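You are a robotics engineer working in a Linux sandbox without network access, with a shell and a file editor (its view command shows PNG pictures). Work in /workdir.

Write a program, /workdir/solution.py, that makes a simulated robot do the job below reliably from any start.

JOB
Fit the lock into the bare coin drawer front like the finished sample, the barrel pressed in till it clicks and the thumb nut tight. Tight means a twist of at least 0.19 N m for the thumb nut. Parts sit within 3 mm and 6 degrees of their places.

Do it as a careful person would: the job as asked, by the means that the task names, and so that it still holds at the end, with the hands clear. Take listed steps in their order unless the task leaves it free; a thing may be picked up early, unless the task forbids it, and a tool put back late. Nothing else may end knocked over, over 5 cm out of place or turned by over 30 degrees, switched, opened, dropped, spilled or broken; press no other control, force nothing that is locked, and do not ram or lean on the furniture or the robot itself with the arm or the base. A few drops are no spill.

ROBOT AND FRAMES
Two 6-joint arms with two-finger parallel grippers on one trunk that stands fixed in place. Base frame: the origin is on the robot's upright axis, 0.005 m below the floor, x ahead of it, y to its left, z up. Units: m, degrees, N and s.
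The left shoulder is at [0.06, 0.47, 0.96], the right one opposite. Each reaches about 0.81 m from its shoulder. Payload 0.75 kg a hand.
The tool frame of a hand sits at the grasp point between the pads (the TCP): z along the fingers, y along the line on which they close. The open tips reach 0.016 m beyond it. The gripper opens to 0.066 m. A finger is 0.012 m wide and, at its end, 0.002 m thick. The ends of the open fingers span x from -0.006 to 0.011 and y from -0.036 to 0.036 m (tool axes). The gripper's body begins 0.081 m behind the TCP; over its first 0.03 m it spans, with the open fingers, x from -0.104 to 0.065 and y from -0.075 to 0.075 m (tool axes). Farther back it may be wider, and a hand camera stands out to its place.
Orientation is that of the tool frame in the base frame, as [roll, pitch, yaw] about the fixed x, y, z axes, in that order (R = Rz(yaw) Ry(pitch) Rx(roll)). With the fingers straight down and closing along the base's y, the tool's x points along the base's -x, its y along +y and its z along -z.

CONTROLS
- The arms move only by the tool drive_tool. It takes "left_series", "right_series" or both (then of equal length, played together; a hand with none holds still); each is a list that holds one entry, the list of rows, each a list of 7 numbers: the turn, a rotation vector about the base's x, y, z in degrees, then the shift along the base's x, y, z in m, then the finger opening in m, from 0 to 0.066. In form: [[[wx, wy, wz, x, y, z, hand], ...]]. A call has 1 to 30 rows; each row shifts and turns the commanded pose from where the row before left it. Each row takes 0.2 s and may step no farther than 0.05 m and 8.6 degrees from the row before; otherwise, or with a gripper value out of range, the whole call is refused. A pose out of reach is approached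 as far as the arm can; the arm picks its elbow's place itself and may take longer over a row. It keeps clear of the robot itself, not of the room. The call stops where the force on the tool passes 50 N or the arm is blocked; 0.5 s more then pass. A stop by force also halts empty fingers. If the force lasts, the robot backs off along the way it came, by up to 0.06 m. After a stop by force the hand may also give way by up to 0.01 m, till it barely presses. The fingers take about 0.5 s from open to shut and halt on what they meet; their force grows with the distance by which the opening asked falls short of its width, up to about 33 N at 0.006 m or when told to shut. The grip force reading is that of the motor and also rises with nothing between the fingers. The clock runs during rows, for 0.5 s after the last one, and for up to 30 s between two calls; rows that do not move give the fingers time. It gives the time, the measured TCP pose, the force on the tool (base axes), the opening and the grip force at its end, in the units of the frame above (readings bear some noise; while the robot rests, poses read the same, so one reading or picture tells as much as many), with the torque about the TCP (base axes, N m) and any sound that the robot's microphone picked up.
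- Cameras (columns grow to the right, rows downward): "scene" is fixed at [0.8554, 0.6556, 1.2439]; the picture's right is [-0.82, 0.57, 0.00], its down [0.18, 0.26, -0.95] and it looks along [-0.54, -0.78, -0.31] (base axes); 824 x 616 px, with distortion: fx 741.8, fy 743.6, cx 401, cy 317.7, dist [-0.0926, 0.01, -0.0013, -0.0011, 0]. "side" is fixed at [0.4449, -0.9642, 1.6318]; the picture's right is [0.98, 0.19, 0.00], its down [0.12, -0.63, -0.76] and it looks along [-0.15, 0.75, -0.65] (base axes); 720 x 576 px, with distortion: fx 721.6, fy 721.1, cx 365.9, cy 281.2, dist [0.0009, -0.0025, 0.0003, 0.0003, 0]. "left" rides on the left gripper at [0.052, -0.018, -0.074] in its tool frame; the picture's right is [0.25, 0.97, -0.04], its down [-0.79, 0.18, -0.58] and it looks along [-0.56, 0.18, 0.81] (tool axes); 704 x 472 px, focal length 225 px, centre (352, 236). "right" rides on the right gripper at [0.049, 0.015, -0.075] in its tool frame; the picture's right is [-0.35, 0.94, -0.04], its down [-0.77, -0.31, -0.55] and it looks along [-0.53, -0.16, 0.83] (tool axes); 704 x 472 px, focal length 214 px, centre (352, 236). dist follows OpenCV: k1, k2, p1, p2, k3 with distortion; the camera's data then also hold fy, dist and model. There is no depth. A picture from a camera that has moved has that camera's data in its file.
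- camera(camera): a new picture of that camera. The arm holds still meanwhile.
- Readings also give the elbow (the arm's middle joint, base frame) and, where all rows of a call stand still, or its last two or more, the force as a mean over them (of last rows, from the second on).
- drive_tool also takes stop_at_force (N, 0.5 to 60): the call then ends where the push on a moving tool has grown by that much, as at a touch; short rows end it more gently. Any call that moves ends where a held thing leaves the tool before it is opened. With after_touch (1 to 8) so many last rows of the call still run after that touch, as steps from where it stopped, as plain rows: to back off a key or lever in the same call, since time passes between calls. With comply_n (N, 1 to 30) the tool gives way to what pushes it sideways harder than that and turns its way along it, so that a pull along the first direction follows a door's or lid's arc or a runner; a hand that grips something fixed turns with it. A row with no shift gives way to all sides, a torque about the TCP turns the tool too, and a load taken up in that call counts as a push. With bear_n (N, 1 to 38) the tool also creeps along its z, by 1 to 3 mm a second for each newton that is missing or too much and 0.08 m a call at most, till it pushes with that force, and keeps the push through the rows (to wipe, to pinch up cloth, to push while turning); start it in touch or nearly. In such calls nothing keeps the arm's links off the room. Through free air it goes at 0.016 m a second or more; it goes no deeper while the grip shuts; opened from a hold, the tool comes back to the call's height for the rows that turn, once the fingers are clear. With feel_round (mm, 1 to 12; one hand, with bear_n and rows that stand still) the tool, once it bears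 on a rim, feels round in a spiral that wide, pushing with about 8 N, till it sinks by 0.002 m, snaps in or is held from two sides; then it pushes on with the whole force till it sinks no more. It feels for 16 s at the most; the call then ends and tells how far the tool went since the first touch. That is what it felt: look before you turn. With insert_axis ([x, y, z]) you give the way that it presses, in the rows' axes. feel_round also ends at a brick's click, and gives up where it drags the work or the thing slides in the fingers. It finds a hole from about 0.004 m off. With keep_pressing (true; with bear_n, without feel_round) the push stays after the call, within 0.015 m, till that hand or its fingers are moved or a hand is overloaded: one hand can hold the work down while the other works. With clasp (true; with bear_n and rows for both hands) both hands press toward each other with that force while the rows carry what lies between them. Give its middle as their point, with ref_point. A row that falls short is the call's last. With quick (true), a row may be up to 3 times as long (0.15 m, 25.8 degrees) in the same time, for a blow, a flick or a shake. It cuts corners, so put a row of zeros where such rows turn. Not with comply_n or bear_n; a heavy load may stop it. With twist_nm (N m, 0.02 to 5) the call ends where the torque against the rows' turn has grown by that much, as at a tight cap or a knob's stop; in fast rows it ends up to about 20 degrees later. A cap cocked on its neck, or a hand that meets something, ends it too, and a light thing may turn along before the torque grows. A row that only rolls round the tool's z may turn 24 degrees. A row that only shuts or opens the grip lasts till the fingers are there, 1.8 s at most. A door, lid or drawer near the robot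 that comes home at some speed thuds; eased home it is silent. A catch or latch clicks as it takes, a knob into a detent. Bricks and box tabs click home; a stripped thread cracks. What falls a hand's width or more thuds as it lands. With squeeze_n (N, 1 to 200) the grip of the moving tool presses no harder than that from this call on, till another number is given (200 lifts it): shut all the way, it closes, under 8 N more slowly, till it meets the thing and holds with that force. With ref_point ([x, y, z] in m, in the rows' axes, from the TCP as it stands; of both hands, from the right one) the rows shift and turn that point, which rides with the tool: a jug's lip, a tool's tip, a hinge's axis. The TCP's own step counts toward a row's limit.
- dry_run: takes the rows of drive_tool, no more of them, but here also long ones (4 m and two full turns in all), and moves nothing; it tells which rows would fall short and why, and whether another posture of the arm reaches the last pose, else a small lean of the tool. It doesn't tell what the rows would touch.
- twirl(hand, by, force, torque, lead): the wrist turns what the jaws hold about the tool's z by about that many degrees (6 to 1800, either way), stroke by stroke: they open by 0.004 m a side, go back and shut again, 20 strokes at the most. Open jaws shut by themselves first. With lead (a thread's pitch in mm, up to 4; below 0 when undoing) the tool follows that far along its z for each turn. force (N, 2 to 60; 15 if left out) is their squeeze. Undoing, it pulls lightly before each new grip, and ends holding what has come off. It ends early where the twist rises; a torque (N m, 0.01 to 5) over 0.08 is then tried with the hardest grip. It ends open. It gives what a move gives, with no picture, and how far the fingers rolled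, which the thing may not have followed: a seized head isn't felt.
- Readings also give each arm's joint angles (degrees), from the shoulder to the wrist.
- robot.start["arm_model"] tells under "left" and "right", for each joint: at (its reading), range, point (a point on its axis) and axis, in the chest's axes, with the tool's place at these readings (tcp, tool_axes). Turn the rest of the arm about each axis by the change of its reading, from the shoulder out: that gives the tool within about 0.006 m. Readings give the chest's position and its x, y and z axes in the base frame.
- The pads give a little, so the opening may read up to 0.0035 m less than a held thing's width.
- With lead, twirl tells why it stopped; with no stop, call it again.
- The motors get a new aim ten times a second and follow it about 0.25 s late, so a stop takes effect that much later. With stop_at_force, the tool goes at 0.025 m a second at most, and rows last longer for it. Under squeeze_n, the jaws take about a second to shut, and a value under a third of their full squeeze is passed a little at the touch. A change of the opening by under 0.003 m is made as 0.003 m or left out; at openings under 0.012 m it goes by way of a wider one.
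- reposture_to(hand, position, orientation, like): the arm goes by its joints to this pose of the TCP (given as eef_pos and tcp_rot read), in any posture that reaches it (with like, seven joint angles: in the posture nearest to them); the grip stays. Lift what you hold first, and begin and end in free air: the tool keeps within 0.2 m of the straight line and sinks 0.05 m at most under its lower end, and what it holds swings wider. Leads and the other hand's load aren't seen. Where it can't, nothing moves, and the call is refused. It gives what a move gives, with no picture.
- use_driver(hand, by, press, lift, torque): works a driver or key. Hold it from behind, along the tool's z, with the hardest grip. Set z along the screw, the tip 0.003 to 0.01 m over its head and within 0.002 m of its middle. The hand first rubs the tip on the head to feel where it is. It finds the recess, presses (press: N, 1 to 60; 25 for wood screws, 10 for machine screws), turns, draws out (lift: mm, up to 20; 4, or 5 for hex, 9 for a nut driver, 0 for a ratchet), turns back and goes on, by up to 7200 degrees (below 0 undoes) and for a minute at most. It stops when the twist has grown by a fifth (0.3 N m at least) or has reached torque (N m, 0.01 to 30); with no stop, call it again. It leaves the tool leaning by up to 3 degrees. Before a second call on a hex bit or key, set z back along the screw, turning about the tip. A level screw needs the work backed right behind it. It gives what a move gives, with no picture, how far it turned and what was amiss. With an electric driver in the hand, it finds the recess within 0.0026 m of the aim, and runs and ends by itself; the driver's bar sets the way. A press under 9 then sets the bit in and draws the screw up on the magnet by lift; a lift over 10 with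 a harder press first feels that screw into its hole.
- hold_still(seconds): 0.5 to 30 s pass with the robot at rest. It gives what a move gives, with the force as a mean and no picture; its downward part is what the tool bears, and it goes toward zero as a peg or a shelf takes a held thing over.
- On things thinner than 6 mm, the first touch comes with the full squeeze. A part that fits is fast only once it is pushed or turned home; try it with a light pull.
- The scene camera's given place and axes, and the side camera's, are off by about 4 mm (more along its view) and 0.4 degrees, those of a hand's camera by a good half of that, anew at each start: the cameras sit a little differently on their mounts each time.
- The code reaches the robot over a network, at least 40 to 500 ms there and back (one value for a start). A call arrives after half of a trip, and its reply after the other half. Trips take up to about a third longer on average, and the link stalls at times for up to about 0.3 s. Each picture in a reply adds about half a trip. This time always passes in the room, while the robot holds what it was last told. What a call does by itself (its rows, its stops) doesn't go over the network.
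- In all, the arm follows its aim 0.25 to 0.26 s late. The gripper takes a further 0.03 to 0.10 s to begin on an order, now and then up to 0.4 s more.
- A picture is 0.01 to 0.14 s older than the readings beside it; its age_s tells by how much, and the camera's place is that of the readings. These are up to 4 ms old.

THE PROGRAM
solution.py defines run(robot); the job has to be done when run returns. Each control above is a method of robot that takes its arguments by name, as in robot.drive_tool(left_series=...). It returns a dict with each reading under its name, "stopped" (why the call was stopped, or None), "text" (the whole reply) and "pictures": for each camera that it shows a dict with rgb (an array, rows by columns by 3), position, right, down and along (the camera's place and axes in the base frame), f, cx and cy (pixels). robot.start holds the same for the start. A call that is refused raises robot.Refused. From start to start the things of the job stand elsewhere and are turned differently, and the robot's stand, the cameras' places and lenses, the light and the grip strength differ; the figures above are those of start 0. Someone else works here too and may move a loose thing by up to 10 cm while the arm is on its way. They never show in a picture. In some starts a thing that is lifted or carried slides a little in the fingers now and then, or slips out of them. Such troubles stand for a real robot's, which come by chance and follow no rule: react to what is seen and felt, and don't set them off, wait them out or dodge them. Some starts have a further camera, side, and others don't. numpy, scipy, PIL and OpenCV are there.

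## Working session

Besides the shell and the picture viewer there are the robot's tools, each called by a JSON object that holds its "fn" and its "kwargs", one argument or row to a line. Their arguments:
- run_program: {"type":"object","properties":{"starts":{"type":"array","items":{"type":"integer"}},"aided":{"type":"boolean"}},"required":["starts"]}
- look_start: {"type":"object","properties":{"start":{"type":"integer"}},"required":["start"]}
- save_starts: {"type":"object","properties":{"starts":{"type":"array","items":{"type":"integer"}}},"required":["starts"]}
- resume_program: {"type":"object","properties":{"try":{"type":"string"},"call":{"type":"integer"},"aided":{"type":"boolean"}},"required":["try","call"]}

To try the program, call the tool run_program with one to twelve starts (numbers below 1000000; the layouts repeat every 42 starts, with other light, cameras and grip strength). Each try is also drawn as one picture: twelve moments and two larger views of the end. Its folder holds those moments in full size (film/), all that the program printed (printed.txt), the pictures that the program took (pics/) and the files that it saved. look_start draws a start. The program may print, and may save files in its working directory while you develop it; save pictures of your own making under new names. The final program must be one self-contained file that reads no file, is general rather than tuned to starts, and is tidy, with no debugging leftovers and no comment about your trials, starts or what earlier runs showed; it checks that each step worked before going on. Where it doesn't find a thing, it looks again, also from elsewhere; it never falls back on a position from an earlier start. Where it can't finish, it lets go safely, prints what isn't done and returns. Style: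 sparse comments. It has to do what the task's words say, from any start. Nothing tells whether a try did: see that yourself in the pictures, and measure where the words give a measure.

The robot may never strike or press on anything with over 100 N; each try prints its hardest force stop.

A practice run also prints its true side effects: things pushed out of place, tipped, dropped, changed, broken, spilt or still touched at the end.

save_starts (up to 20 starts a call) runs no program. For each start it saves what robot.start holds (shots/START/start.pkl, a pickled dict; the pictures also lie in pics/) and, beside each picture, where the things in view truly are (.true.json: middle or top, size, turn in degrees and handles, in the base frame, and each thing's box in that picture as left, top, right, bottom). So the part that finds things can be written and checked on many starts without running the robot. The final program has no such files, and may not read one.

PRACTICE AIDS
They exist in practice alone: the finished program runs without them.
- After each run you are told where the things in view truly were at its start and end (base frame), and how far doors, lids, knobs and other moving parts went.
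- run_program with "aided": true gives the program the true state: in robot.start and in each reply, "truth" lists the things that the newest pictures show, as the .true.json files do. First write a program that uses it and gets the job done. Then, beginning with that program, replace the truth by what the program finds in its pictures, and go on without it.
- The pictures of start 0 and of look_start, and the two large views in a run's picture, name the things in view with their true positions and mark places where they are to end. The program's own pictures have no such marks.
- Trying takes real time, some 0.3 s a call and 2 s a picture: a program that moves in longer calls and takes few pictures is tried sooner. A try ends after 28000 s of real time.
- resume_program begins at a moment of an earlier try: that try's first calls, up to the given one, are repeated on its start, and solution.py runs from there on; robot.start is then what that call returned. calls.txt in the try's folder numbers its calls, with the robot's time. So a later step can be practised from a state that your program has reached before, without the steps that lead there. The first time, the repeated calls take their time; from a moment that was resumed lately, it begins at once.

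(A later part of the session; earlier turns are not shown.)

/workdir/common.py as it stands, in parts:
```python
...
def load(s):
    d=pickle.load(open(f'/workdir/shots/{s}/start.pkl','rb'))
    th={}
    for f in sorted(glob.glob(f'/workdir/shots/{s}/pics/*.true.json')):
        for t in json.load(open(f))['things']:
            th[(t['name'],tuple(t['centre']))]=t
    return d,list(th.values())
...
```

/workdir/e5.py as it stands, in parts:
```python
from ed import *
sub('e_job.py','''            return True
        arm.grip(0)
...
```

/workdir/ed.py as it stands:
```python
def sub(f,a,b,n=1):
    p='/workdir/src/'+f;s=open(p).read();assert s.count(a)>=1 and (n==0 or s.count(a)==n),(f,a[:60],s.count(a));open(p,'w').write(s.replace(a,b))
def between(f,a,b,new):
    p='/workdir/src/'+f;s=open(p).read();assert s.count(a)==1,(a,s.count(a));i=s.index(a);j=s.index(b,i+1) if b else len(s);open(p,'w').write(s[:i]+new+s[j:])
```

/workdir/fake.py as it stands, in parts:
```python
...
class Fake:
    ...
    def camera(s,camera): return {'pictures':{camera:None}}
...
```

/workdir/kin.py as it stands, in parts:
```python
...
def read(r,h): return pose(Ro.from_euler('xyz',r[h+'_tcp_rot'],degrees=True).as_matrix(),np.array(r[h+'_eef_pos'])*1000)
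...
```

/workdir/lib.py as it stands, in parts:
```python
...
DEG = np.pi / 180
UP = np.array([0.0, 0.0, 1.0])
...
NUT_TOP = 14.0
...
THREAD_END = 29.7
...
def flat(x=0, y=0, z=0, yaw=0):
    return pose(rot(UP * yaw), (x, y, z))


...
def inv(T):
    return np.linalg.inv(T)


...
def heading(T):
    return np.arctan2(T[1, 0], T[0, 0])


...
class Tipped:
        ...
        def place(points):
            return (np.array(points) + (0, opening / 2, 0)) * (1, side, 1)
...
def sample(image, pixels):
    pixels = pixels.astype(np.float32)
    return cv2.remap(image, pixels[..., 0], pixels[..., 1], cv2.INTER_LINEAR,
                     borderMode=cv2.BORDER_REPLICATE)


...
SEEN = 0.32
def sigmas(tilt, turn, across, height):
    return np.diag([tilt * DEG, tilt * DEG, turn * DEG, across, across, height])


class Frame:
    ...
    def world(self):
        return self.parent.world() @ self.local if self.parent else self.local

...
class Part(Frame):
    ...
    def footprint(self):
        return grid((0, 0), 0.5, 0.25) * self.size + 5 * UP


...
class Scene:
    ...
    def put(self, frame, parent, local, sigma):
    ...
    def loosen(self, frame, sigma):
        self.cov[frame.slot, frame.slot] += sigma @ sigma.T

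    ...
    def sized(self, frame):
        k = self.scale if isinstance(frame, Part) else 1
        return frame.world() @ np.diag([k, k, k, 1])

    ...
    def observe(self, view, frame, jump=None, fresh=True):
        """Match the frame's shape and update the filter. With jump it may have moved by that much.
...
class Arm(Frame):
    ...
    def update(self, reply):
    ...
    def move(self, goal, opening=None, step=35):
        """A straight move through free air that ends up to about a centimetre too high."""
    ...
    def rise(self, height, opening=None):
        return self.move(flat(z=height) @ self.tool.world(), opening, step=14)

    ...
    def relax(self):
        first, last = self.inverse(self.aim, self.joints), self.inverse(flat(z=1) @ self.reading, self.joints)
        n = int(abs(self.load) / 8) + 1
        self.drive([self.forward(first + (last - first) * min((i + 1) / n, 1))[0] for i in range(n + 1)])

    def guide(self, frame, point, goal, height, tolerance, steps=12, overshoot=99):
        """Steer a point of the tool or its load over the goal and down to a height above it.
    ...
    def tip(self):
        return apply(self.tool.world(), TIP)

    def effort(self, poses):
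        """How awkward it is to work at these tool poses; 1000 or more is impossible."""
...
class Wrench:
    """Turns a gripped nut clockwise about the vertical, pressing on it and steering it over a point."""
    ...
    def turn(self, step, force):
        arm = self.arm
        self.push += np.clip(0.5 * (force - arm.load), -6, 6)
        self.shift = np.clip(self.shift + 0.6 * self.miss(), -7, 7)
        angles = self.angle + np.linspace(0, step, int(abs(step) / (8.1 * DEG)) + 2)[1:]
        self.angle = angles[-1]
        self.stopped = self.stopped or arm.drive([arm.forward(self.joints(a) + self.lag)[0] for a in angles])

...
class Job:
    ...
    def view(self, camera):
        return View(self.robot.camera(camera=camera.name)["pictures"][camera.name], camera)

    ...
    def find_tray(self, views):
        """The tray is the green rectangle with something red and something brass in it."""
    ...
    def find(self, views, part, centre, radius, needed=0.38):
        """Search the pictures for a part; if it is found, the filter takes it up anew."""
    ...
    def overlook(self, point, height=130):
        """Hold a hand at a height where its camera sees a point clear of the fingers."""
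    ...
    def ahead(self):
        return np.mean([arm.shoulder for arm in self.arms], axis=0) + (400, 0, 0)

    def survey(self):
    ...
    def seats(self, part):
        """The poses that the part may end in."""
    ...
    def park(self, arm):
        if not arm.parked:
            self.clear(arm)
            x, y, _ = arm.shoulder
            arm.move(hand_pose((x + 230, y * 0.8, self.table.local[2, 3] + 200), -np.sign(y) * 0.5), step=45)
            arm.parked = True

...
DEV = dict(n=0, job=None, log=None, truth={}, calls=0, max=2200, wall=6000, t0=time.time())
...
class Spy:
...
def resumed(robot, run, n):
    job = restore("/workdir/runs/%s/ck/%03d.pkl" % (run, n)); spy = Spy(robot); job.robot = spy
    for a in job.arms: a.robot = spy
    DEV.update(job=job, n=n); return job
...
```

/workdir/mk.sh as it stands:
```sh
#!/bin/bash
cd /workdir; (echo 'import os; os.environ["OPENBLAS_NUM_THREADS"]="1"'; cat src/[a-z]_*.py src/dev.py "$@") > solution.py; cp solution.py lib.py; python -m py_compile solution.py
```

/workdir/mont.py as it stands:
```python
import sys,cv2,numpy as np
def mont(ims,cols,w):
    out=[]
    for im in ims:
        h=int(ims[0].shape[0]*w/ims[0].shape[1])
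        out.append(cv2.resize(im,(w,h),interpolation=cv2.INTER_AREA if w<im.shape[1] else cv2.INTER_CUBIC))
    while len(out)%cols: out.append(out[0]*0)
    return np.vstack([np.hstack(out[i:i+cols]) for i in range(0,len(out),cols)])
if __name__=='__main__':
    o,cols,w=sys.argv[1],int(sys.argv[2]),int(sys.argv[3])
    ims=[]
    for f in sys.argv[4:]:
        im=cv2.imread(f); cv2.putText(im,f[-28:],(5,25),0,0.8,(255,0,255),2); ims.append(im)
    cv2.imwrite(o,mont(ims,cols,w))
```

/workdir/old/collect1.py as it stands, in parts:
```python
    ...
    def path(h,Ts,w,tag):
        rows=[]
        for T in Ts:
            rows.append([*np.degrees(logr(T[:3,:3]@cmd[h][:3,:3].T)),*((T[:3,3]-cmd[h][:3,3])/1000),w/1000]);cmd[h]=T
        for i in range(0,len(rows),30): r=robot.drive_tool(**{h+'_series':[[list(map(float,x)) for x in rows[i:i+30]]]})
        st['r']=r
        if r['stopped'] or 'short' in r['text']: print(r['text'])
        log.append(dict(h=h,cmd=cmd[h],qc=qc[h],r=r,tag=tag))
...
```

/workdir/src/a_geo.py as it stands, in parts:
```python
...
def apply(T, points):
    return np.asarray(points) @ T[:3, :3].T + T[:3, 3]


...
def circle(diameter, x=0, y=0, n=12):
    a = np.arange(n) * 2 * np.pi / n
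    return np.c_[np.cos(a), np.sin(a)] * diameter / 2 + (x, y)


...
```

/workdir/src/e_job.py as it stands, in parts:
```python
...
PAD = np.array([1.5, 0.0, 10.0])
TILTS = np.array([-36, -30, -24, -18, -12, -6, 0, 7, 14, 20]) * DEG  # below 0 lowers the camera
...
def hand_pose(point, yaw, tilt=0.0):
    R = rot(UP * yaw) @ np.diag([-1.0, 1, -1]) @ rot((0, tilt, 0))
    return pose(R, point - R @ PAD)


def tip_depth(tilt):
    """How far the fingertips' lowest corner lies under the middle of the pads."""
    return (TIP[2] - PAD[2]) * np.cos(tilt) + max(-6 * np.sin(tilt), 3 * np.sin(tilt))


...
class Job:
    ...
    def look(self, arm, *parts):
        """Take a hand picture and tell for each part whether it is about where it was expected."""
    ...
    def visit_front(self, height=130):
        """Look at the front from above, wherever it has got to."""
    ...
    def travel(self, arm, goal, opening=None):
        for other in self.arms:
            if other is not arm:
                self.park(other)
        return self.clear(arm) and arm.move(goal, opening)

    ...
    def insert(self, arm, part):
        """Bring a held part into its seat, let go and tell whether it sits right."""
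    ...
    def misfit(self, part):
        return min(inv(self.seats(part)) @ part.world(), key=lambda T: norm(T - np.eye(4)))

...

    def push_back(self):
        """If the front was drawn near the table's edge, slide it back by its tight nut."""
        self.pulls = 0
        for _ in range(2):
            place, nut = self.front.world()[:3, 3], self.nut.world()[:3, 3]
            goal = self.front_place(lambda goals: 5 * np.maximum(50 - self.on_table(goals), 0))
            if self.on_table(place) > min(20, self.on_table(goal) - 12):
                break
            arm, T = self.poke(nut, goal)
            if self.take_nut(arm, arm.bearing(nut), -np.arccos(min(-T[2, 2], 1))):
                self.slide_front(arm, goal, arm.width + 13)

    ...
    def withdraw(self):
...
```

View /workdir/tmp/a.png

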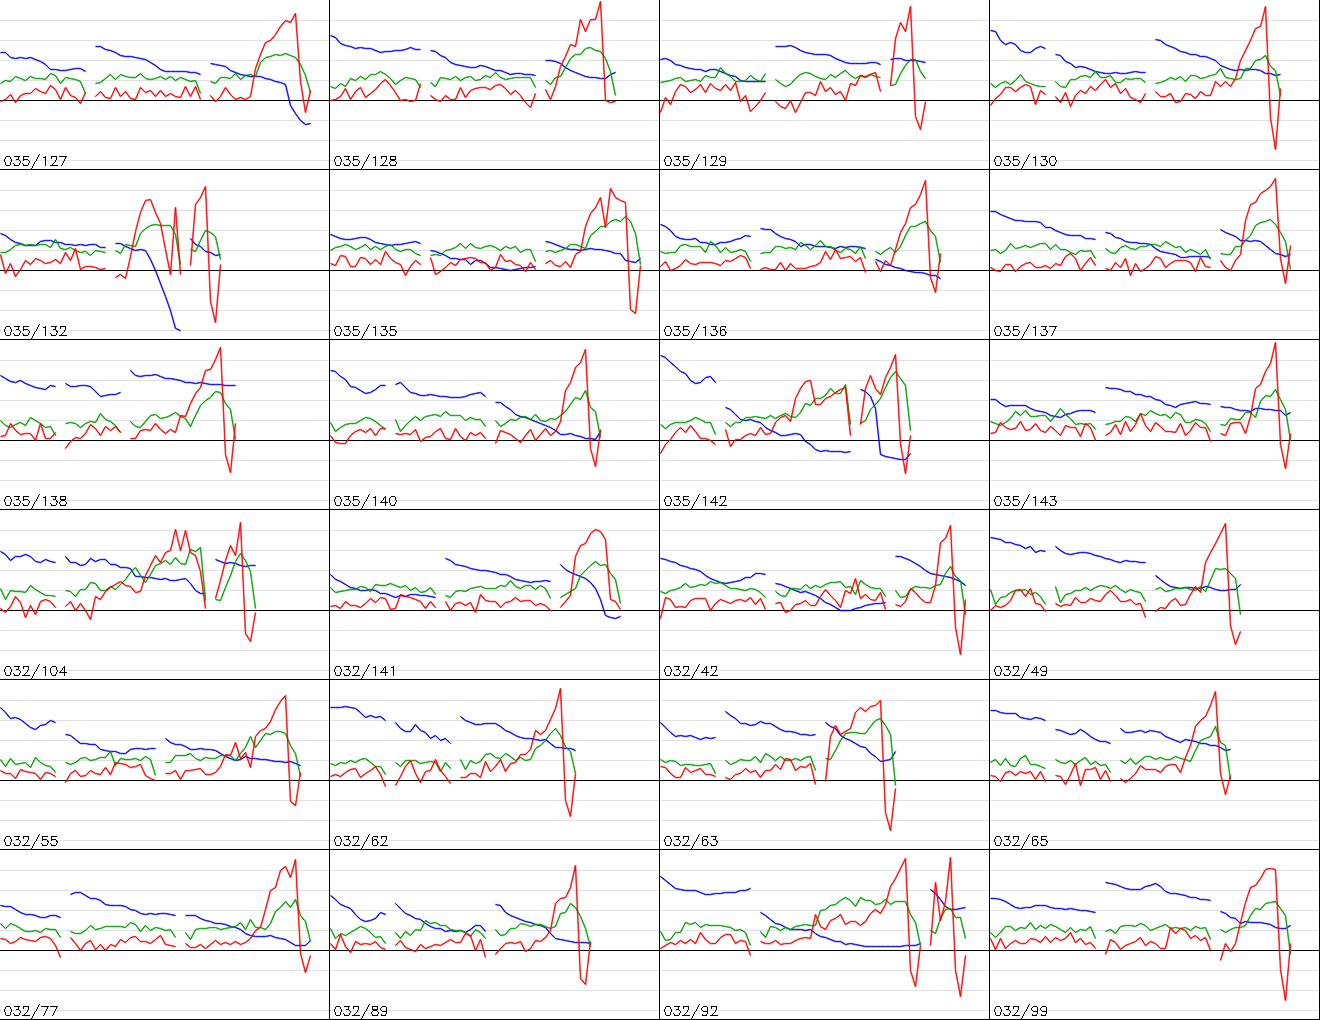

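```bash
cd /workdir && rm -rf old/src_037 && cp -r src old/src_037 && cat x8.py; grep -n "<< upright\|>> upright\|check_whole\|withdraw" runs/035_start138/log.txt runs/035_start129/log.txt runs/035_start143/log.txt; ls runs/035_start138/ck | tail -12 | tr '\n' ' '; for d in runs/035_*; do echo $d $(wc -l < $d/calls.txt); done; grep -n "def observe" -A42 src/c_scene.py; grep -n "def loosen" -A6 src/c_scene.py; grep -n "def sigmas" -A4 src/*.py; sed -n 20,45p src/a_geo.py
```

```text
Frame.needed = SEEN
def run(robot):
    job = resumed(robot, '031_start40', 96)
    Job.survey = lambda s: None
    print(job.barrel.misses, job.barrel.propped, job.barrel.strayed)
    for i in range(40):
        if job.barrel in job.fitted: break
        job.advance(job.barrel)
    job.withdraw()
runs/035_start138/log.txt:1223:#874 >> upright
runs/035_start138/log.txt:1236:#880 << upright True [-0.8  0.3 29.7 -0.5 -1.1  0.0] turns 5.04 cpu 0.7
runs/035_start138/log.txt:1237:#880 >> check_whole
runs/035_start138/log.txt:1256:#886 << check_whole  cpu 1.3
runs/035_start138/log.txt:1257:#886 >> withdraw
runs/035_start138/log.txt:1258:#887     withdraw/grip t1096 [447.9 147.1 977.2] lag [-0.0 -0.6  3.4] F [-6.3  5.0 -0.1] M 0.0 w66.0 g0
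runs/035_start138/log.txt:1260:#888 << withdraw  cpu 0.0
runs/035_start129/log.txt:1069:#834 >> upright
runs/035_start129/log.txt:1083:#841 << upright True [-0.0  0.5 29.6  0.5 -0.2 -0.0] turns 6.97 cpu 0.7
runs/035_start129/log.txt:1084:#841 >> check_whole
runs/035_start129/log.txt:1103:#847 << check_whole  cpu 1.3
runs/035_start129/log.txt:1104:#847 >> withdraw
runs/035_start129/log.txt:1105:#848     withdraw/grip t930 [404.1 225.4 961.7] lag [-0.6 -0.5  5.7] F [-1.7  0.8 -0.4] M 0.0 w66.0 g0
runs/035_start129/log.txt:1107:#849 << withdraw  cpu 0.0
runs/035_start143/log.txt:1000:#786 >> upright
runs/035_start143/log.txt:1013:#792 << upright True [-0.2 -1.0 29.6 -0.6 -0.2 -0.0] turns 7.24 cpu 0.7
runs/035_start143/log.txt:1014:#792 >> check_whole
runs/035_start143/log.txt:1033:#798 << check_whole  cpu 1.3
runs/035_start143/log.txt:1034:#798 >> withdraw
runs/035_start143/log.txt:1035:#799     withdraw/grip t960 [393.7  90.4 974.6] lag [-0.1  0.1 -0.2] F [-7.9  9.6 -2.9] M -0.03 w66.0 g0
runs/035_start143/log.txt:1037:#800 << withdraw  cpu 0.0
879.pkl 880.pic 880.pkl 882.pkl 883.pic 883.pkl 884.pic 884.pkl 885.pic 885.pkl 886.pic 886.pkl runs/035_start127 699
runs/035_start128 813
runs/035_start129 849
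runs/035_start130 698
runs/035_start132 732
runs/035_start135 982
runs/035_start136 772
runs/035_start137 811
runs/035_start138 888
runs/035_start140 652
runs/035_start142 685
runs/035_start143 800
195:    def observe(self, view, frame, jump=None, fresh=True):
196-        """Match the frame's shape and update the filter. With jump it may have moved by that much.
197-
198-        A view that is not fresh repeats an earlier one and counts only if it shows such a move.
199-        """
200-        fit = self.match(view, frame)
201-        if jump is not None:
202-            moved = self.match(view, frame, jump)
203-            if moved.score > max(fit.score + 0.06, SEEN):
204-                self.loosen(frame, np.repeat([[1], [self.scale]], 3, 0) * jump)
205-                fit, fresh = moved, True
206-        if fit.score < frame.needed or not fresh:
207-            return fit.score >= frame.needed
208-        gain = self.cov @ fit.jacobian.T @ inv(fit.spread)
209-        self.cov -= gain @ (fit.spread - inv(inv(fit.spread) + fit.information)) @ gain.T
210-        self.cov = (self.cov + self.cov.T) / 2
211-        change = gain @ fit.twist
212-        self.scale *= np.exp(change[0])
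213-        for other in self.frames:
214-            other.correct(change[other.slot])
215-        return True
102:    def loosen(self, frame, sigma):
103-        self.cov[frame.slot, frame.slot] += sigma @ sigma.T
104-
105-    def transform(self, frame, A):
106-        """Replace the frame's errors by A times the whole state's."""
107-        self.cov[frame.slot] = A @ self.cov
108-        self.cov[:, frame.slot] = self.cov @ A.T
src/c_scene.py:12:def sigmas(tilt, turn, across, height):
src/c_scene.py-13-    return np.diag([tilt * DEG, tilt * DEG, turn * DEG, across, across, height])
src/c_scene.py-14-
src/c_scene.py-15-
src/c_scene.py-16-class Frame:
# The lock's design at nominal size; its true scale is measured.
PLATE_TOP = 12.0
HOLE_FLOOR = 4.5
LUG_TOP = 16.5
GUIDE_Y = 27.2
PIN_X = -31.1
PIN_TOP = 21.4
PIN_WIDTH = 5.8
BAR_TOP = 11.0
SHOULDER = 19.2
BOSS_TOP = 24.8
STUD_TOP = 40.0
CAM_TOP = 5.6
NUT_TOP = 14.0
THREAD_START = 35.5
THREAD_END = 29.7
PITCH = 1.0
BOARD_TOP = 12.0
TRAY_FLOOR = 4.8
TRAY_RIM = 14.0
RAIL_TOP = 12.5
RAILS = np.array([38.0, 56.0])
TIP = np.array([3.0, 0.0, 16.5])


# ---------------------------------------------------------------- geometry
```

```bash
cd /workdir && cat > /tmp/e1.py <<'E'
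import sys; sys.path.insert(0,'/workdir')
from ed import *
f='e_job.py'
sub(f,'''    def push_back(self):
''','''    def skew(self):
        """See how far the cam stands anticlockwise of its place."""
        self.scene.loosen(self.cam, sigmas(0, 5, 0.5, 0))
        self.look(self.visit_front(65), self.cam)
        return heading(self.misfit(self.cam))

    def turn_cam(self, angle):
        """With a fingertip on the cam at either side of the nut, turn it clockwise in its play."""
        nut, scale = self.nut.world()[:3, 3], self.scene.scale
        poses = np.array([hand_pose(nut + tip_depth(tilt) * UP, heading(self.cam.world()) + yaw, tilt) @ flat(-PAD[0])
                          for yaw in (np.pi / 2, -np.pi / 2) for tilt in TILTS])
        efforts = np.array([arm.effort(poses) for arm in self.arms])
        a, p = np.unravel_index(efforts.argmin(), efforts.shape)
        arm, touch = self.arms[a], inv(self.front.world()) @ poses[p]
        self.travel(arm, flat(z=50) @ poses[p], 60)
        if not self.look(arm, self.front)[0]:
            return
        arm.move(flat(z=28) @ self.front.world() @ touch, self.nut.size[1] * scale + 6)
        arm.guide(arm.tool, PAD, self.front.world() @ touch, NUT_TOP + 5, 1.2)
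        self.look(arm, self.front, self.nut)
        if arm.guide(arm.tool, PAD, self.front.world() @ touch, -5, 1.0, 20)[2] < 3:
            wrench = Wrench(arm, self.nut.world()[:3, 3], self.front.world()[:3, 3])
            for step in [0, 0] + [3 * DEG] * int(abs(angle) / (3 * DEG) + 2):
                wrench.turn(step * np.sign(angle), 28)
        self.scene.loosen(self.front, sigmas(0, 3, 2, 0))
        arm.relax()
        arm.rise(25)

    def push_back(self):
''')
E
python /tmp/e1.py && cat > x9.py <<'E'
def show(job, tag):
    s = job.skew() / DEG
    y = {t["name"]: t["yaw"] for t in DEV["truth"]}
    print(tag, DEV["n"], "skew %.1f" % s, {k: round(v) for k, v in y.items() if k in ("lock cam", "bare coin drawer front", "thumb nut", "lock barrel")}, job.sounds[-2:])
    return s * DEG
_turn = Wrench.turn
def _t(self, *a):
    _turn(self, *a); print("%.0f:%.2f/%.0f" % (self.angle / DEG, self.arm.torque, self.arm.load), end=" ")
Wrench.turn = _t
def run(robot):
    job = resumed(robot, '035_start143', 798)
    show(job, "start")
    for i in range(2):
        job.turn_cam(9 * DEG)
        s = show(job, "skewed")
        job.turn_cam(min(s, -5 * DEG))
        show(job, "back")
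    job.withdraw()
E
./mk.sh x9.py; ls runs/035_start143/ck | tail -3
```

```text
797.pkl
798.pic
798.pkl
```

{"fn": "resume_program", "kwargs": {
  "try": "035_start143",
  "call": 798,
  "aided": true
}}

```text
start 143: the program ran to its end; ended at 1067 s after 108 calls; force stops 0; side effects: none; picture: runs/038_start143/film.png
truly, at the start (base frame, m): bare coin drawer front middle [0.374, 0.093, 0.869], turned -99.0 degrees; locking bar middle [0.346, -0.141, 0.875], turned -103.0 degrees; locking bar middle [0.416, -0.132, 0.875], turned -82.0 degrees; lock cam middle [0.405, -0.3, 0.875], turned -69.0 degrees; lock barrel middle [0.423, -0.233, 0.885], turned -139.0 degrees; thumb nut middle [0.366, -0.231, 0.872], turned 75.0 degrees; green parts tray middle [0.395, -0.216, 0.867], turned -81.0 degrees; laundry token middle [0.581, -0.131, 0.866], turned 104.0 degrees; lock sample middle [0.379, 0.285, 0.89], turned -83.0 degrees; laundry token middle [0.586, -0.103, 0.866], turned -110.0 degrees; laundry token middle [0.57, -0.081, 0.866], turned 110.0 degrees; laundry token middle [0.622, -0.13, 0.866], turned -41.0 degrees; quarter coin middle [0.6, -0.071, 0.866], turned 140.0 degrees; quarter coin middle [0.653, -0.138, 0.866], turned -152.0 degrees; dollar coin middle [0.575, -0.044, 0.866], turned 125.0 degrees; dollar coin middle [0.624, -0.087, 0.866], turned -78.0 degrees
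truly, at the end (base frame, m): 
start 801 skew 0.3 {} ['heard:', 'snap']
0:-0.07/16 0:-0.07/20 3:0.25/24 6:0.35/25 9:0.37/23 12:0.43/28 15:0.36/27 skewed 828 skew -1.5 {} ['heard:', 'snap']
0:-0.06/13 0:-0.07/16 -3:-0.17/23 -6:-0.40/25 -9:-0.39/24 back 852 skew 2.4 {} ['heard:', 'snap']
0:-0.09/13 0:-0.08/22 3:0.24/25 6:0.28/27 9:0.31/29 12:0.35/28 15:0.32/28 skewed 879 skew -1.3 {} ['heard:', 'snap']
0:0.01/17 0:-0.04/22 -3:-0.18/25 -6:-0.26/26 -9:-0.33/28 back 904 skew 2.7 {} ['heard:', 'snap']
```

```bash
cd /workdir && cp old/final_037.py solution.py; ls runs/037_start133 | head -20; ls runs/037_start133/pics | tail -8; ls runs/037_start133/film | head -30; grep TRUE runs/038_start143/log.txt | cut -c1-200; grep -h "TRUE" runs/016_start14/log.txt runs/017_start14/log.txt 2>/dev/null | tail -8 | cut -c1-200; ls runs | head -40 | tr '\n' ' '
```

```text
calls.txt
film
film.png
pics
printed.txt
solution.py
942_right.json
942_right.png
943_right.json
943_right.png
945_right.json
945_right.png
946_right.json
946_right.png
00_0s.png
01_54s.png
02_90s.png
03_145s.png
04_203s.png
05_311s.png
06_427s.png
07_622s.png
08_732s.png
09_902s.png
10_1054s.png
11_1250s.png
#958 TRUE  front [439.0 -79.0 868.0] 4 mb nut [439.0 -79.0 897.0] -172
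#963 TRUE  front [439.0 -79.0 868.0] 4 mb nut [439.0 -79.0 897.0] -172
#972 TRUE  front [439.0 -79.0 868.0] 4 mb nut [439.0 -79.0 897.0] -172
#978 TRUE  front [439.0 -79.0 868.0] 4 mb nut [439.0 -79.0 897.0] -172
#987 TRUE  front [439.0 -79.0 868.0] 4 mb nut [439.0 -79.0 897.0] -172
#991 TRUE  front [439.0 -79.0 868.0] 4 mb nut [439.0 -79.0 897.0] -172
#995 TRUE  front [439.0 -79.0 868.0] 4 mb nut [439.0 -79.0 897.0] -172
#1000 TRUE  front [439.0 -79.0 868.0] 4 mb nut [439.0 -79.0 897.0] -172
004_start19 006_start5 007_start11 008_start11 008_start19 008_start5 009_start19 009_start5 010_start14 011_start14 011_start56 012_start56 013_start56 014_start56 015_start11 016_start14 016_start5 017_start14 017_start15 018_start15 019_start14 019_start15 019_start5 020_start14 020_start5 020_start7 021_start14 022_start0 022_start14 022_start15 022_start5 023_start11 023_start14 023_start19 023_start5 024_start5 025_start11 025_start5 026_start13 026_start2 
```

{"fn": "save_starts", "kwargs": {
  "starts": [133]
}}

```text
shots/133: start.pkl, pics/000_scene.true.json, pics/000_right.true.json, pics/000_left.true.json, pics/000_side.true.json
```

```bash
cd /workdir && awk '{print}' runs/037_start133/calls.txt | sed -n '800,950p' | cut -c1-60 | awk '{printf "%s | ", $0}' | cut -c1-6000
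```

```text
800 1124.3 s drive_tool | 801 1125.6 s drive_tool | 802 1127.0 s drive_tool | 803 1128.3 s drive_tool | 804 1129.6 s drive_tool | 805 1130.9 s drive_tool | 806 1132.3 s drive_tool | 807 1133.5 s drive_tool | 808 1134.9 s drive_tool | 809 1136.4 s drive_tool | 810 1138.1 s drive_tool | 811 1143.9 s drive_tool | 812 1144.9 s drive_tool | 813 1146.0 s drive_tool | 814 1147.1 s drive_tool | 815 1147.5 s camera | 816 1149.5 s drive_tool | 817 1150.6 s drive_tool | 818 1151.7 s drive_tool | 819 1152.8 s drive_tool | 820 1153.9 s drive_tool | 821 1155.0 s drive_tool | 822 1156.0 s drive_tool | 823 1157.2 s drive_tool | 824 1158.6 s drive_tool | 825 1160.3 s drive_tool | 826 1161.8 s drive_tool | 827 1162.9 s drive_tool | 828 1164.0 s drive_tool | 829 1165.1 s drive_tool | 830 1166.2 s drive_tool | 831 1167.3 s drive_tool | 832 1168.4 s drive_tool | 833 1169.7 s drive_tool | 834 1171.0 s drive_tool | 835 1172.3 s drive_tool | 836 1173.8 s drive_tool | 837 1175.1 s drive_tool | 838 1176.2 s drive_tool | 839 1177.4 s drive_tool | 840 1178.5 s drive_tool | 841 1179.6 s drive_tool | 842 1180.7 s drive_tool | 843 1181.8 s drive_tool | 844 1183.2 s drive_tool | 845 1184.7 s drive_tool | 846 1186.2 s drive_tool | 847 1187.8 s drive_tool | 848 1192.8 s drive_tool | 849 1193.9 s drive_tool | 850 1194.2 s camera | 851 1196.1 s drive_tool | 852 1197.2 s drive_tool | 853 1198.5 s drive_tool | 854 1199.5 s drive_tool | 855 1200.6 s drive_tool | 856 1202.1 s drive_tool | 857 1203.6 s drive_tool | 858 1204.9 s drive_tool | 859 1206.2 s drive_tool | 860 1207.5 s drive_tool | 861 1208.6 s drive_tool | 862 1209.7 s drive_tool | 863 1210.8 s drive_tool | 864 1211.9 s drive_tool | 865 1213.0 s drive_tool | 866 1214.1 s drive_tool | 867 1215.2 s drive_tool | 868 1216.4 s drive_tool | 869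 1217.9 s drive_tool | 870 1219.4 s drive_tool | 871 1221.1 s drive_tool | 872 1222.6 s drive_tool | 873 1227.3 s drive_tool | 874 1227.7 s camera | 875 1232.3 s drive_tool | 876 1233.8 s drive_tool | 877 1234.2 s camera | 878 1236.2 s drive_tool | 879 1238.9 s drive_tool | 880 1239.2 s camera | 881 1240.0 s camera | 882 1242.1 s drive_tool | 883 1242.5 s camera | 884 1243.2 s camera | 885 1245.2 s drive_tool | 886 1246.7 s drive_tool | 887 1249.8 s drive_tool | 
```

```bash
cd /workdir && cat > x10.py <<'E'
def show(job, tag):
    s = job.skew() / DEG
    for c in job.cameras:
        job.view(c)
        print([(t["name"][-6:], round(t["yaw"]), round(t["tilt"]), round(t["foot_top_z"][0]*1000, 1)) for t in DEV["truth"] if t["name"] in ("lock cam", "bare coin drawer front", "thumb nut", "lock barrel")])
    print(tag, DEV["n"], "skew %.1f" % s, job.sounds[-2:])
    return s * DEG
_turn = Wrench.turn
def _t(self, *a):
    _turn(self, *a); print("%.0f:%.2f/%.0f/%.1f" % (self.angle / DEG, self.arm.torque, self.arm.load, self.arm.tip()[2] - DEV["job"].front.world()[2, 3] - THREAD_END * DEV["job"].scene.scale), end=" ")
Wrench.turn = _t
def rebuilt(robot, start):
    spy = Spy(robot); spy.start = pickle.load(open("/workdir/shots/%d/start.pkl" % start, "rb"))
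    job = Job(spy)
    reply = robot.hold_still(seconds=0.5)
    for arm in job.arms:
        arm.update(reply); arm.aim = flat(z=8) @ arm.reading
    for arm in job.arms: job.park(arm)
    for c in job.cameras: spy.start["pictures"][c.name] = robot.camera(camera=c.name)["pictures"][c.name]
    for p in job.parts: job.scene.put(p, job.table, flat(900, 900), sigmas(0, 0, 0, 0))
    job.feel_table = None; del job.feel_table; Job.feel_table = lambda s: None
    job.survey(); job.tight = True; job.turns = 6.0; job.sounds.append("snap")
    for p in job.parts:
        job.scene.put(p, job.front, inv(job.front.world()) @ job.seats(p)[0], sigmas(0.3, 1.5, 1, 0.3)); job.fitted.append(p)
    return job
def run(robot):
    job = rebuilt(robot, 133)
    s = show(job, "start")
    for i in range(2):
        job.turn_cam(min(s, -5 * DEG))
        s = show(job, "back")
    job.withdraw()
E
./mk.sh x10.py
```

```text
(no output)
```

{"fn": "resume_program", "kwargs": {
  "try": "037_start133",
  "call": 847,
  "aided": true
}}

```text
start 133: the program crashed; ended at 1353 s after 71 calls; force stops 0; side effects: none; picture: runs/040_start133/film.png
truly, at the start (base frame, m): bare coin drawer front middle [0.472, -0.014, 0.862], turned -70.0 degrees; locking bar middle [0.4, -0.163, 0.868], turned 139.0 degrees; locking bar middle [0.453, -0.183, 0.868], turned -81.0 degrees; lock cam middle [0.408, -0.307, 0.869], turned -108.0 degrees; lock barrel middle [0.424, -0.259, 0.877], turned -99.0 degrees; thumb nut middle [0.392, -0.232, 0.864], turned 110.0 degrees; lock sample middle [0.422, 0.186, 0.881], turned -70.0 degrees; green parts tray middle [0.414, -0.228, 0.861], turned -96.0 degrees; room key card middle [0.596, 0.057, 0.854], turned -42.0 degrees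; room key card middle [0.608, 0.174, 0.854], turned -145.0 degrees; laundry token middle [0.622, -0.064, 0.858], turned 177.0 degrees; laundry token middle [0.614, -0.194, 0.858], turned 99.0 degrees; dollar coin middle [0.614, -0.098, 0.858], turned 120.0 degrees; laundry token middle [0.607, -0.138, 0.858], turned 105.0 degrees; laundry token middle [0.62, -0.164, 0.858], turned -114.0 degrees; quarter coin middle [0.652, -0.066, 0.858], turned 98.0 degrees
truly, at the end (base frame, m): bare coin drawer front middle [0.445, -0.035, 0.862], turned -73.0 degrees; locking bar middle [0.41, -0.01, 0.876], turned 107.0 degrees; locking bar middle [0.48, -0.06, 0.876], turned -72.0 degrees; lock cam middle [0.445, -0.035, 0.88], turned -82.0 degrees; lock barrel middle [0.445, -0.035, 0.877], turned -76.0 degrees; thumb nut middle [0.445, -0.034, 0.889], turned -128.0 degrees; dollar coin middle [0.614, -0.098, 0.858], turned 120.0 degrees; laundry token middle [0.607, -0.138, 0.858], turned 105.0 degrees; quarter coin middle [0.636, -0.129, 0.858], turned 135.0 degrees; laundry token middle [0.62, -0.164, 0.858], turned -114.0 degrees; laundry token middle [0.622, -0.064, 0.858], turned 177.0 degrees; quarter coin middle [0.646, -0.097, 0.858], turned 13.0 degrees; coin tray middle [0.647, -0.129, 0.86], turned 89.0 degrees; dollar coin middle [0.658, -0.149, 0.858], turned -82.0 degrees; quarter coin middle [0.652, -0.066, 0.858], turned 98.0 degrees; laundry token middle [0.614, -0.194, 0.858], turned 99.0 degrees
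truly, parts that move: folding board right flap turns from 0 (shut) to 160 (open) degrees: -0 at the start, -0 to -0 on the way, -0 at the end
Traceback (most recent call last):
  File "solution.py", line 2142, in run
    job = rebuilt(robot, 133)
  File "solution.py", line 2137, in rebuilt
    job.survey(); job.tight = True; job.turns = 6.0; job.sounds.append("snap")
    ~~~~~~~~~~^^
  File "solution.py", line 2102, in g
    r = f(self, *a, **k); p = ps[0] if ps else None
  File "solution.py", line 1273, in survey
    self.visit_front(65)
    ~~~~~~~~~~~~~~~~^^^^
  File "solution.py", line 1298, in visit_front
    self.search(self.front)
    ~~~~~~~~~~~^^^^^^^^^^^^
  File "solution.py", line 2102, in g
    r = f(self, *a, **k); p = ps[0] if ps else None
  File "solution.py", line 1245, in search
    raise GiveUp(f"the {part.name} was not found")
<run_path>.GiveUp: the front was not found
```

```bash
cd /workdir && python - <<'E'
s=open('x10.py').read()
a=s.index('    for p in job.parts: job.scene.put(p, job.table, flat(900');b=s.index('    return job')
s=s[:a]+'''    job.tight = True; job.turns = 6.0; job.sounds.append("snap")
    job.scene.put(job.front, job.table, flat(445, -35, 0, -73 * DEG), sigmas(0.05, 2, 3, 0.01))
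    job.table.local[2, 3] = 853.7
    for p in job.parts:
        job.scene.put(p, job.front, inv(job.front.world()) @ job.seats(p)[0], sigmas(0.3, 1.5, 1, 0.3)); job.fitted.append(p)
    views = [job.view(c) for c in job.cameras]
    job.find_tray(views)
    if job.find(views, job.sample, job.ahead(), 480, SEEN): job.bare = circle(140, *job.sample.local[:2, 3])
    for v in views: job.scene.observe(v, job.front)
    job.bare = np.r_[job.bare, apply(job.scene.sized(job.front), job.front.footprint())[:, :2]]; job.surveyed = True
    for h in (130, 90, 65):
        print(job.look(job.overlook(job.front.world()[:3, 3], h), job.front, job.nut, job.front), job.front.world()[:3, 3], job.scene.scale)
'''+s[b:]
s=s.replace('''    for c in job.cameras: spy.start["pictures"][c.name] = robot.camera(camera=c.name)["pictures"][c.name]\n''','')
open('x10.py','w').write(s)
E
grep -n "def front_shape" -A22 src/a_geo.py; grep "<< find front\|<< inspect\|see right front" runs/040_start133/log.txt | head -8; ./mk.sh x10.py
```

```text
211:def front_shape():
212-    shape = Shape().prism(rect(120, 87.8), HOLE_FLOOR, PLATE_TOP, [rect(22, 22)], foot=False)
213-    shape.ring(rect(21.3, 21.3), HOLE_FLOOR + 0.4)
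214-    for side in (1, -1):
215-        for x in (-1.5, 53.9):
216-            for y in (GUIDE_Y - 8, GUIDE_Y + 8):
217-                shape.prism(rect(8.3, 2.4, side * x, side * y), PLATE_TOP, LUG_TOP, margin=6)
218-        shape.prism(rect(2.4, 18.5, -9.8 * side, GUIDE_Y * side), PLATE_TOP, LUG_TOP, margin=6)
219-    return shape
220-
221-
222-def barrel_shape():
223-    boss, stud = rect(11.1, 11.1), circle(5.8)
224-    shape = Shape().prism(rect(20, 20), 0.5, SHOULDER)
225-    shape.prism(boss, SHOULDER, 23.1).taper(boss, rect(9.2, 9.2), 23.1, BOSS_TOP)
226-    return shape.prism(stud, BOSS_TOP, 38.8).taper(stud, circle(4.3), 38.8, STUD_TOP)
227-
228-
229-def bar_shape():
230-    outline = np.array([[-39, -5.8], [35.1, -5.8], [39, -1.9], [39, 1.9], [35.1, 5.8], [-39, 5.8]])
231-    pin = circle(PIN_WIDTH, PIN_X)
232-    shape = Shape().prism(outline, 0.5, BAR_TOP).prism(pin, BAR_TOP, 16.9)
233-    return shape.taper(pin, circle(3.7, PIN_X), 16.9, PIN_TOP)
#4 << find front True [425.9 184.8 851.9] -70 cpu 6.3
#12 << find front False [425.2 184.7 858.1] -70 cpu 1.7
#14 << find front True [425.0 185.4 857.8] -70 cpu 3.1
#16 << find front False [425.0 185.4 857.8] -70 cpu 1.4
#16 << inspect front False [425.0 185.4 857.8] -70 cpu 1.5
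#18 << find front False [425.0 185.4 857.8] -70 cpu 1.3
#20 << find front False [425.0 185.4 857.8] -70 cpu 1.4
#22 << find front False [425.0 185.4 857.8] -70 cpu 1.3
```

{"fn": "resume_program", "kwargs": {
  "try": "037_start133",
  "call": 847,
  "aided": true
}}

```text
start 133: the program crashed; ended at 1361 s after 88 calls; force stops 0; side effects: none; picture: runs/041_start133/film.png
truly, at the start (base frame, m): bare coin drawer front middle [0.472, -0.014, 0.862], turned -70.0 degrees; locking bar middle [0.4, -0.163, 0.868], turned 139.0 degrees; locking bar middle [0.453, -0.183, 0.868], turned -81.0 degrees; lock cam middle [0.408, -0.307, 0.869], turned -108.0 degrees; lock barrel middle [0.424, -0.259, 0.877], turned -99.0 degrees; thumb nut middle [0.392, -0.232, 0.864], turned 110.0 degrees; lock sample middle [0.422, 0.186, 0.881], turned -70.0 degrees; green parts tray middle [0.414, -0.228, 0.861], turned -96.0 degrees; room key card middle [0.596, 0.057, 0.854], turned -42.0 degrees; room key card middle [0.608, 0.174, 0.854], turned -145.0 degrees; laundry token middle [0.622, -0.064, 0.858], turned 177.0 degrees; laundry token middle [0.614, -0.194, 0.858], turned 99.0 degrees; dollar coin middle [0.614, -0.098, 0.858], turned 120.0 degrees; laundry token middle [0.607, -0.138, 0.858], turned 105.0 degrees; laundry token middle [0.62, -0.164, 0.858], turned -114.0 degrees; quarter coin middle [0.652, -0.066, 0.858], turned 98.0 degrees
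truly, at the end (base frame, m): bare coin drawer front middle [0.445, -0.035, 0.862], turned -73.0 degrees; locking bar middle [0.41, -0.01, 0.876], turned 107.0 degrees; locking bar middle [0.48, -0.06, 0.876], turned -72.0 degrees; lock cam middle [0.445, -0.035, 0.88], turned -82.0 degrees; lock barrel middle [0.445, -0.035, 0.877], turned -76.0 degrees; thumb nut middle [0.445, -0.034, 0.889], turned -128.0 degrees; green parts tray middle [0.412, -0.234, 0.861], turned -96.0 degrees; lock sample middle [0.422, 0.186, 0.881], turned -70.0 degrees; laundry token middle [0.614, -0.194, 0.858], turned 99.0 degrees; room key card middle [0.608, 0.174, 0.854], turned -145.0 degrees; laundry token middle [0.62, -0.164, 0.858], turned -114.0 degrees; laundry token middle [0.607, -0.138, 0.858], turned 105.0 degrees
[False, False, False] [445.0 -35.0 850.2] 0.994231315575311
[False, True, False] [444.7 -34.7 852.0] 0.9947603834895395
[False, False, False] [444.7 -34.7 852.0] 0.9947603834895395
Traceback (most recent call last):
  File "solution.py", line 2149, in run
    s = show(job, "start")
  File "solution.py", line 2117, in show
    s = job.skew() / DEG
        ~~~~~~~~^^
  File "solution.py", line 1919, in skew
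    self.look(self.visit_front(65), self.cam)
              ~~~~~~~~~~~~~~~~^^^^
  File "solution.py", line 1298, in visit_front
    self.search(self.front)
    ~~~~~~~~~~~^^^^^^^^^^^^
  File "solution.py", line 2102, in g
    r = f(self, *a, **k); p = ps[0] if ps else None
  File "solution.py", line 1245, in search
    raise GiveUp(f"the {part.name} was not found")
<run_path>.GiveUp: the front was not found
```

```bash
cd /workdir && grep " see " runs/041_start133/log.txt | head -22 | cut -c1-130; ls runs/041_start133/ck | grep pic | head -8 | tr '\n' ' '; python ov.py 041/133 $(ls runs/041_start133/ck | grep pic | sed -n 3,4p | sed 's/.pic//; s/^0*//') 2>&1 | tail -2
```

```text
#6       see side sample 0.50 d [ 0.1 -0.0 -0.0] [-1.3 -4.1 -2.3] k0.987
#6       see scene sample 0.56 d [-0.1 -0.0  0.0] [-3.1 -4.1 -3.1] k0.994
#6       see side front 0.00 --
#6       see scene front 0.00 --
#8       see right right fingers 0.71 d [-0.0  0.1  0.0] [-1.1  0.4  2.4] k0.994
#8       see right front 0.00/0.00 --
#8       see right nut 0.00/0.00 --
#8       see right front 0.00/0.00 --
#10       see right front 0.00/0.00 --
#10       see right nut 0.51/0.53 d [ 0.5 -0.2  0.6] [-1.9 -0.6  8.0] k0.995
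#10       see right front 0.00/0.00 --
#12       see right front 0.00/0.00 --
#12       see right nut 0.00/0.00 --
#12       see right front 0.00/0.00 --
#15       see right front 0.00/0.00 --
#20       see scene front 0.40 d [ 0.0 -0.0  0.3] [-0.9 -1.4  0.0] k0.995
#20       see side front 0.00 --
#47       see right front 0.16 --
#49       see scene front 0.41 d [ 0.0 -0.0  1.0] [ 0.2 -1.4 -0.0] k0.995
#49       see side front 0.00 --
#53       see right front 0.28 d [ 0.4 -1.7 -0.5] [-0.3 -3.3  2.1] k0.998
#57       see right front 0.28 d [ 0.1 -0.4 -1.1] [12.8 -2.7  1.6] k1.000
005.pic 006.pic 008.pic 010.pic 012.pic 015.pic 018.pic 019.pic 
```

View /workdir/tmp/a.png

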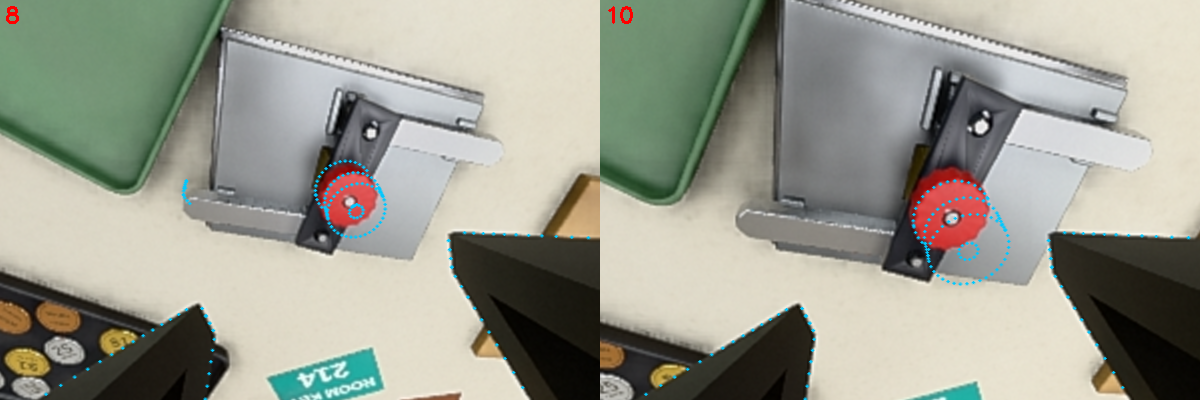

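```bash
cd /workdir && python - <<'E'
s=open('x10.py').read()
s=s.replace("    if job.find(views, job.sample, job.ahead(), 480, SEEN): job.bare","    job.scene.put(job.sample, job.table, flat(422, 186), sigmas(0, 0, 2, 0)); job.bare")
open('x10.py','w').write(s)
E
./mk.sh x10.py
```

```text
(no output)
```

{"fn": "resume_program", "kwargs": {
  "try": "037_start133",
  "call": 847,
  "aided": true
}}

```text
start 133: the program ran to its end; ended at 1317 s after 91 calls; force stops 0; side effects: none; picture: runs/042_start133/film.png
truly, at the start (base frame, m): bare coin drawer front middle [0.472, -0.014, 0.862], turned -70.0 degrees; locking bar middle [0.4, -0.163, 0.868], turned 139.0 degrees; locking bar middle [0.453, -0.183, 0.868], turned -81.0 degrees; lock cam middle [0.408, -0.307, 0.869], turned -108.0 degrees; lock barrel middle [0.424, -0.259, 0.877], turned -99.0 degrees; thumb nut middle [0.392, -0.232, 0.864], turned 110.0 degrees; lock sample middle [0.422, 0.186, 0.881], turned -70.0 degrees; green parts tray middle [0.414, -0.228, 0.861], turned -96.0 degrees; room key card middle [0.596, 0.057, 0.854], turned -42.0 degrees; room key card middle [0.608, 0.174, 0.854], turned -145.0 degrees; laundry token middle [0.622, -0.064, 0.858], turned 177.0 degrees; laundry token middle [0.614, -0.194, 0.858], turned 99.0 degrees; dollar coin middle [0.614, -0.098, 0.858], turned 120.0 degrees; laundry token middle [0.607, -0.138, 0.858], turned 105.0 degrees; laundry token middle [0.62, -0.164, 0.858], turned -114.0 degrees; quarter coin middle [0.652, -0.066, 0.858], turned 98.0 degrees
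truly, at the end (base frame, m): bare coin drawer front middle [0.445, -0.035, 0.862], turned -73.0 degrees; locking bar middle [0.409, -0.011, 0.876], turned 108.0 degrees; locking bar middle [0.481, -0.06, 0.876], turned -72.0 degrees; lock cam middle [0.445, -0.035, 0.879], turned -78.0 degrees; lock barrel middle [0.445, -0.035, 0.877], turned -72.0 degrees; thumb nut middle [0.445, -0.035, 0.889], turned -125.0 degrees; green parts tray middle [0.412, -0.234, 0.861], turned -96.0 degrees; lock sample middle [0.422, 0.186, 0.881], turned -70.0 degrees; laundry token middle [0.614, -0.194, 0.858], turned 99.0 degrees; room key card middle [0.608, 0.174, 0.854], turned -145.0 degrees; laundry token middle [0.62, -0.164, 0.858], turned -114.0 degrees; laundry token middle [0.607, -0.138, 0.858], turned 105.0 degrees
[True, True, True] [445.0 -33.7 859.3] 0.9787245134743936
[True, True, True] [444.9 -33.7 858.9] 0.9826125396890615
[True, True, True] [444.5 -33.8 856.7] 0.987265225171883
[(' front', -73, 0, 853.0), ('ck cam', -82, 2, 876.0), ('barrel', -76, 2, 857.0), ('mb nut', -128, 2, 882.0)]
[(' front', -73, 0, 853.0), ('ck cam', -82, 2, 876.0), ('barrel', -76, 2, 857.0), ('mb nut', -128, 2, 882.0)]
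start 18 skew -9.1 ['snap']
0:-0.07/9/1.0 0:-0.14/16/0.7 -3:-0.12/23/0.4 -6:-0.25/27/0.2 -9:-0.25/30/-0.0 -12:-0.17/31/-0.4 -15:-0.10/29/-0.3 [(' front', -73, 0, 853.0), ('ck cam', -79, 0, 876.0), ('barrel', -73, 0, 857.0), ('mb nut', -126, 0, 882.0)]
[(' front', -73, 0, 853.0), ('ck cam', -79, 0, 876.0), ('barrel', -73, 0, 857.0), ('mb nut', -126, 0, 882.0)]
back 52 skew -6.5 ['snap']
0:-0.14/16/0.6 0:-0.15/19/0.5 -3:-0.22/25/0.4 -6:-0.25/27/0.2 -9:-0.24/28/-0.0 -12:-0.23/28/0.1 [(' front', -73, 0, 853.0), ('ck cam', -78, 0, 876.0), ('barrel', -72, 0, 857.0), ('mb nut', -125, 0, 882.0)]
[(' front', -73, 0, 853.0), ('ck cam', -78, 0, 876.0), ('barrel', -72, 0, 857.0), ('mb nut', -125, 0, 882.0)]
back 87 skew -5.5 ['snap']
```

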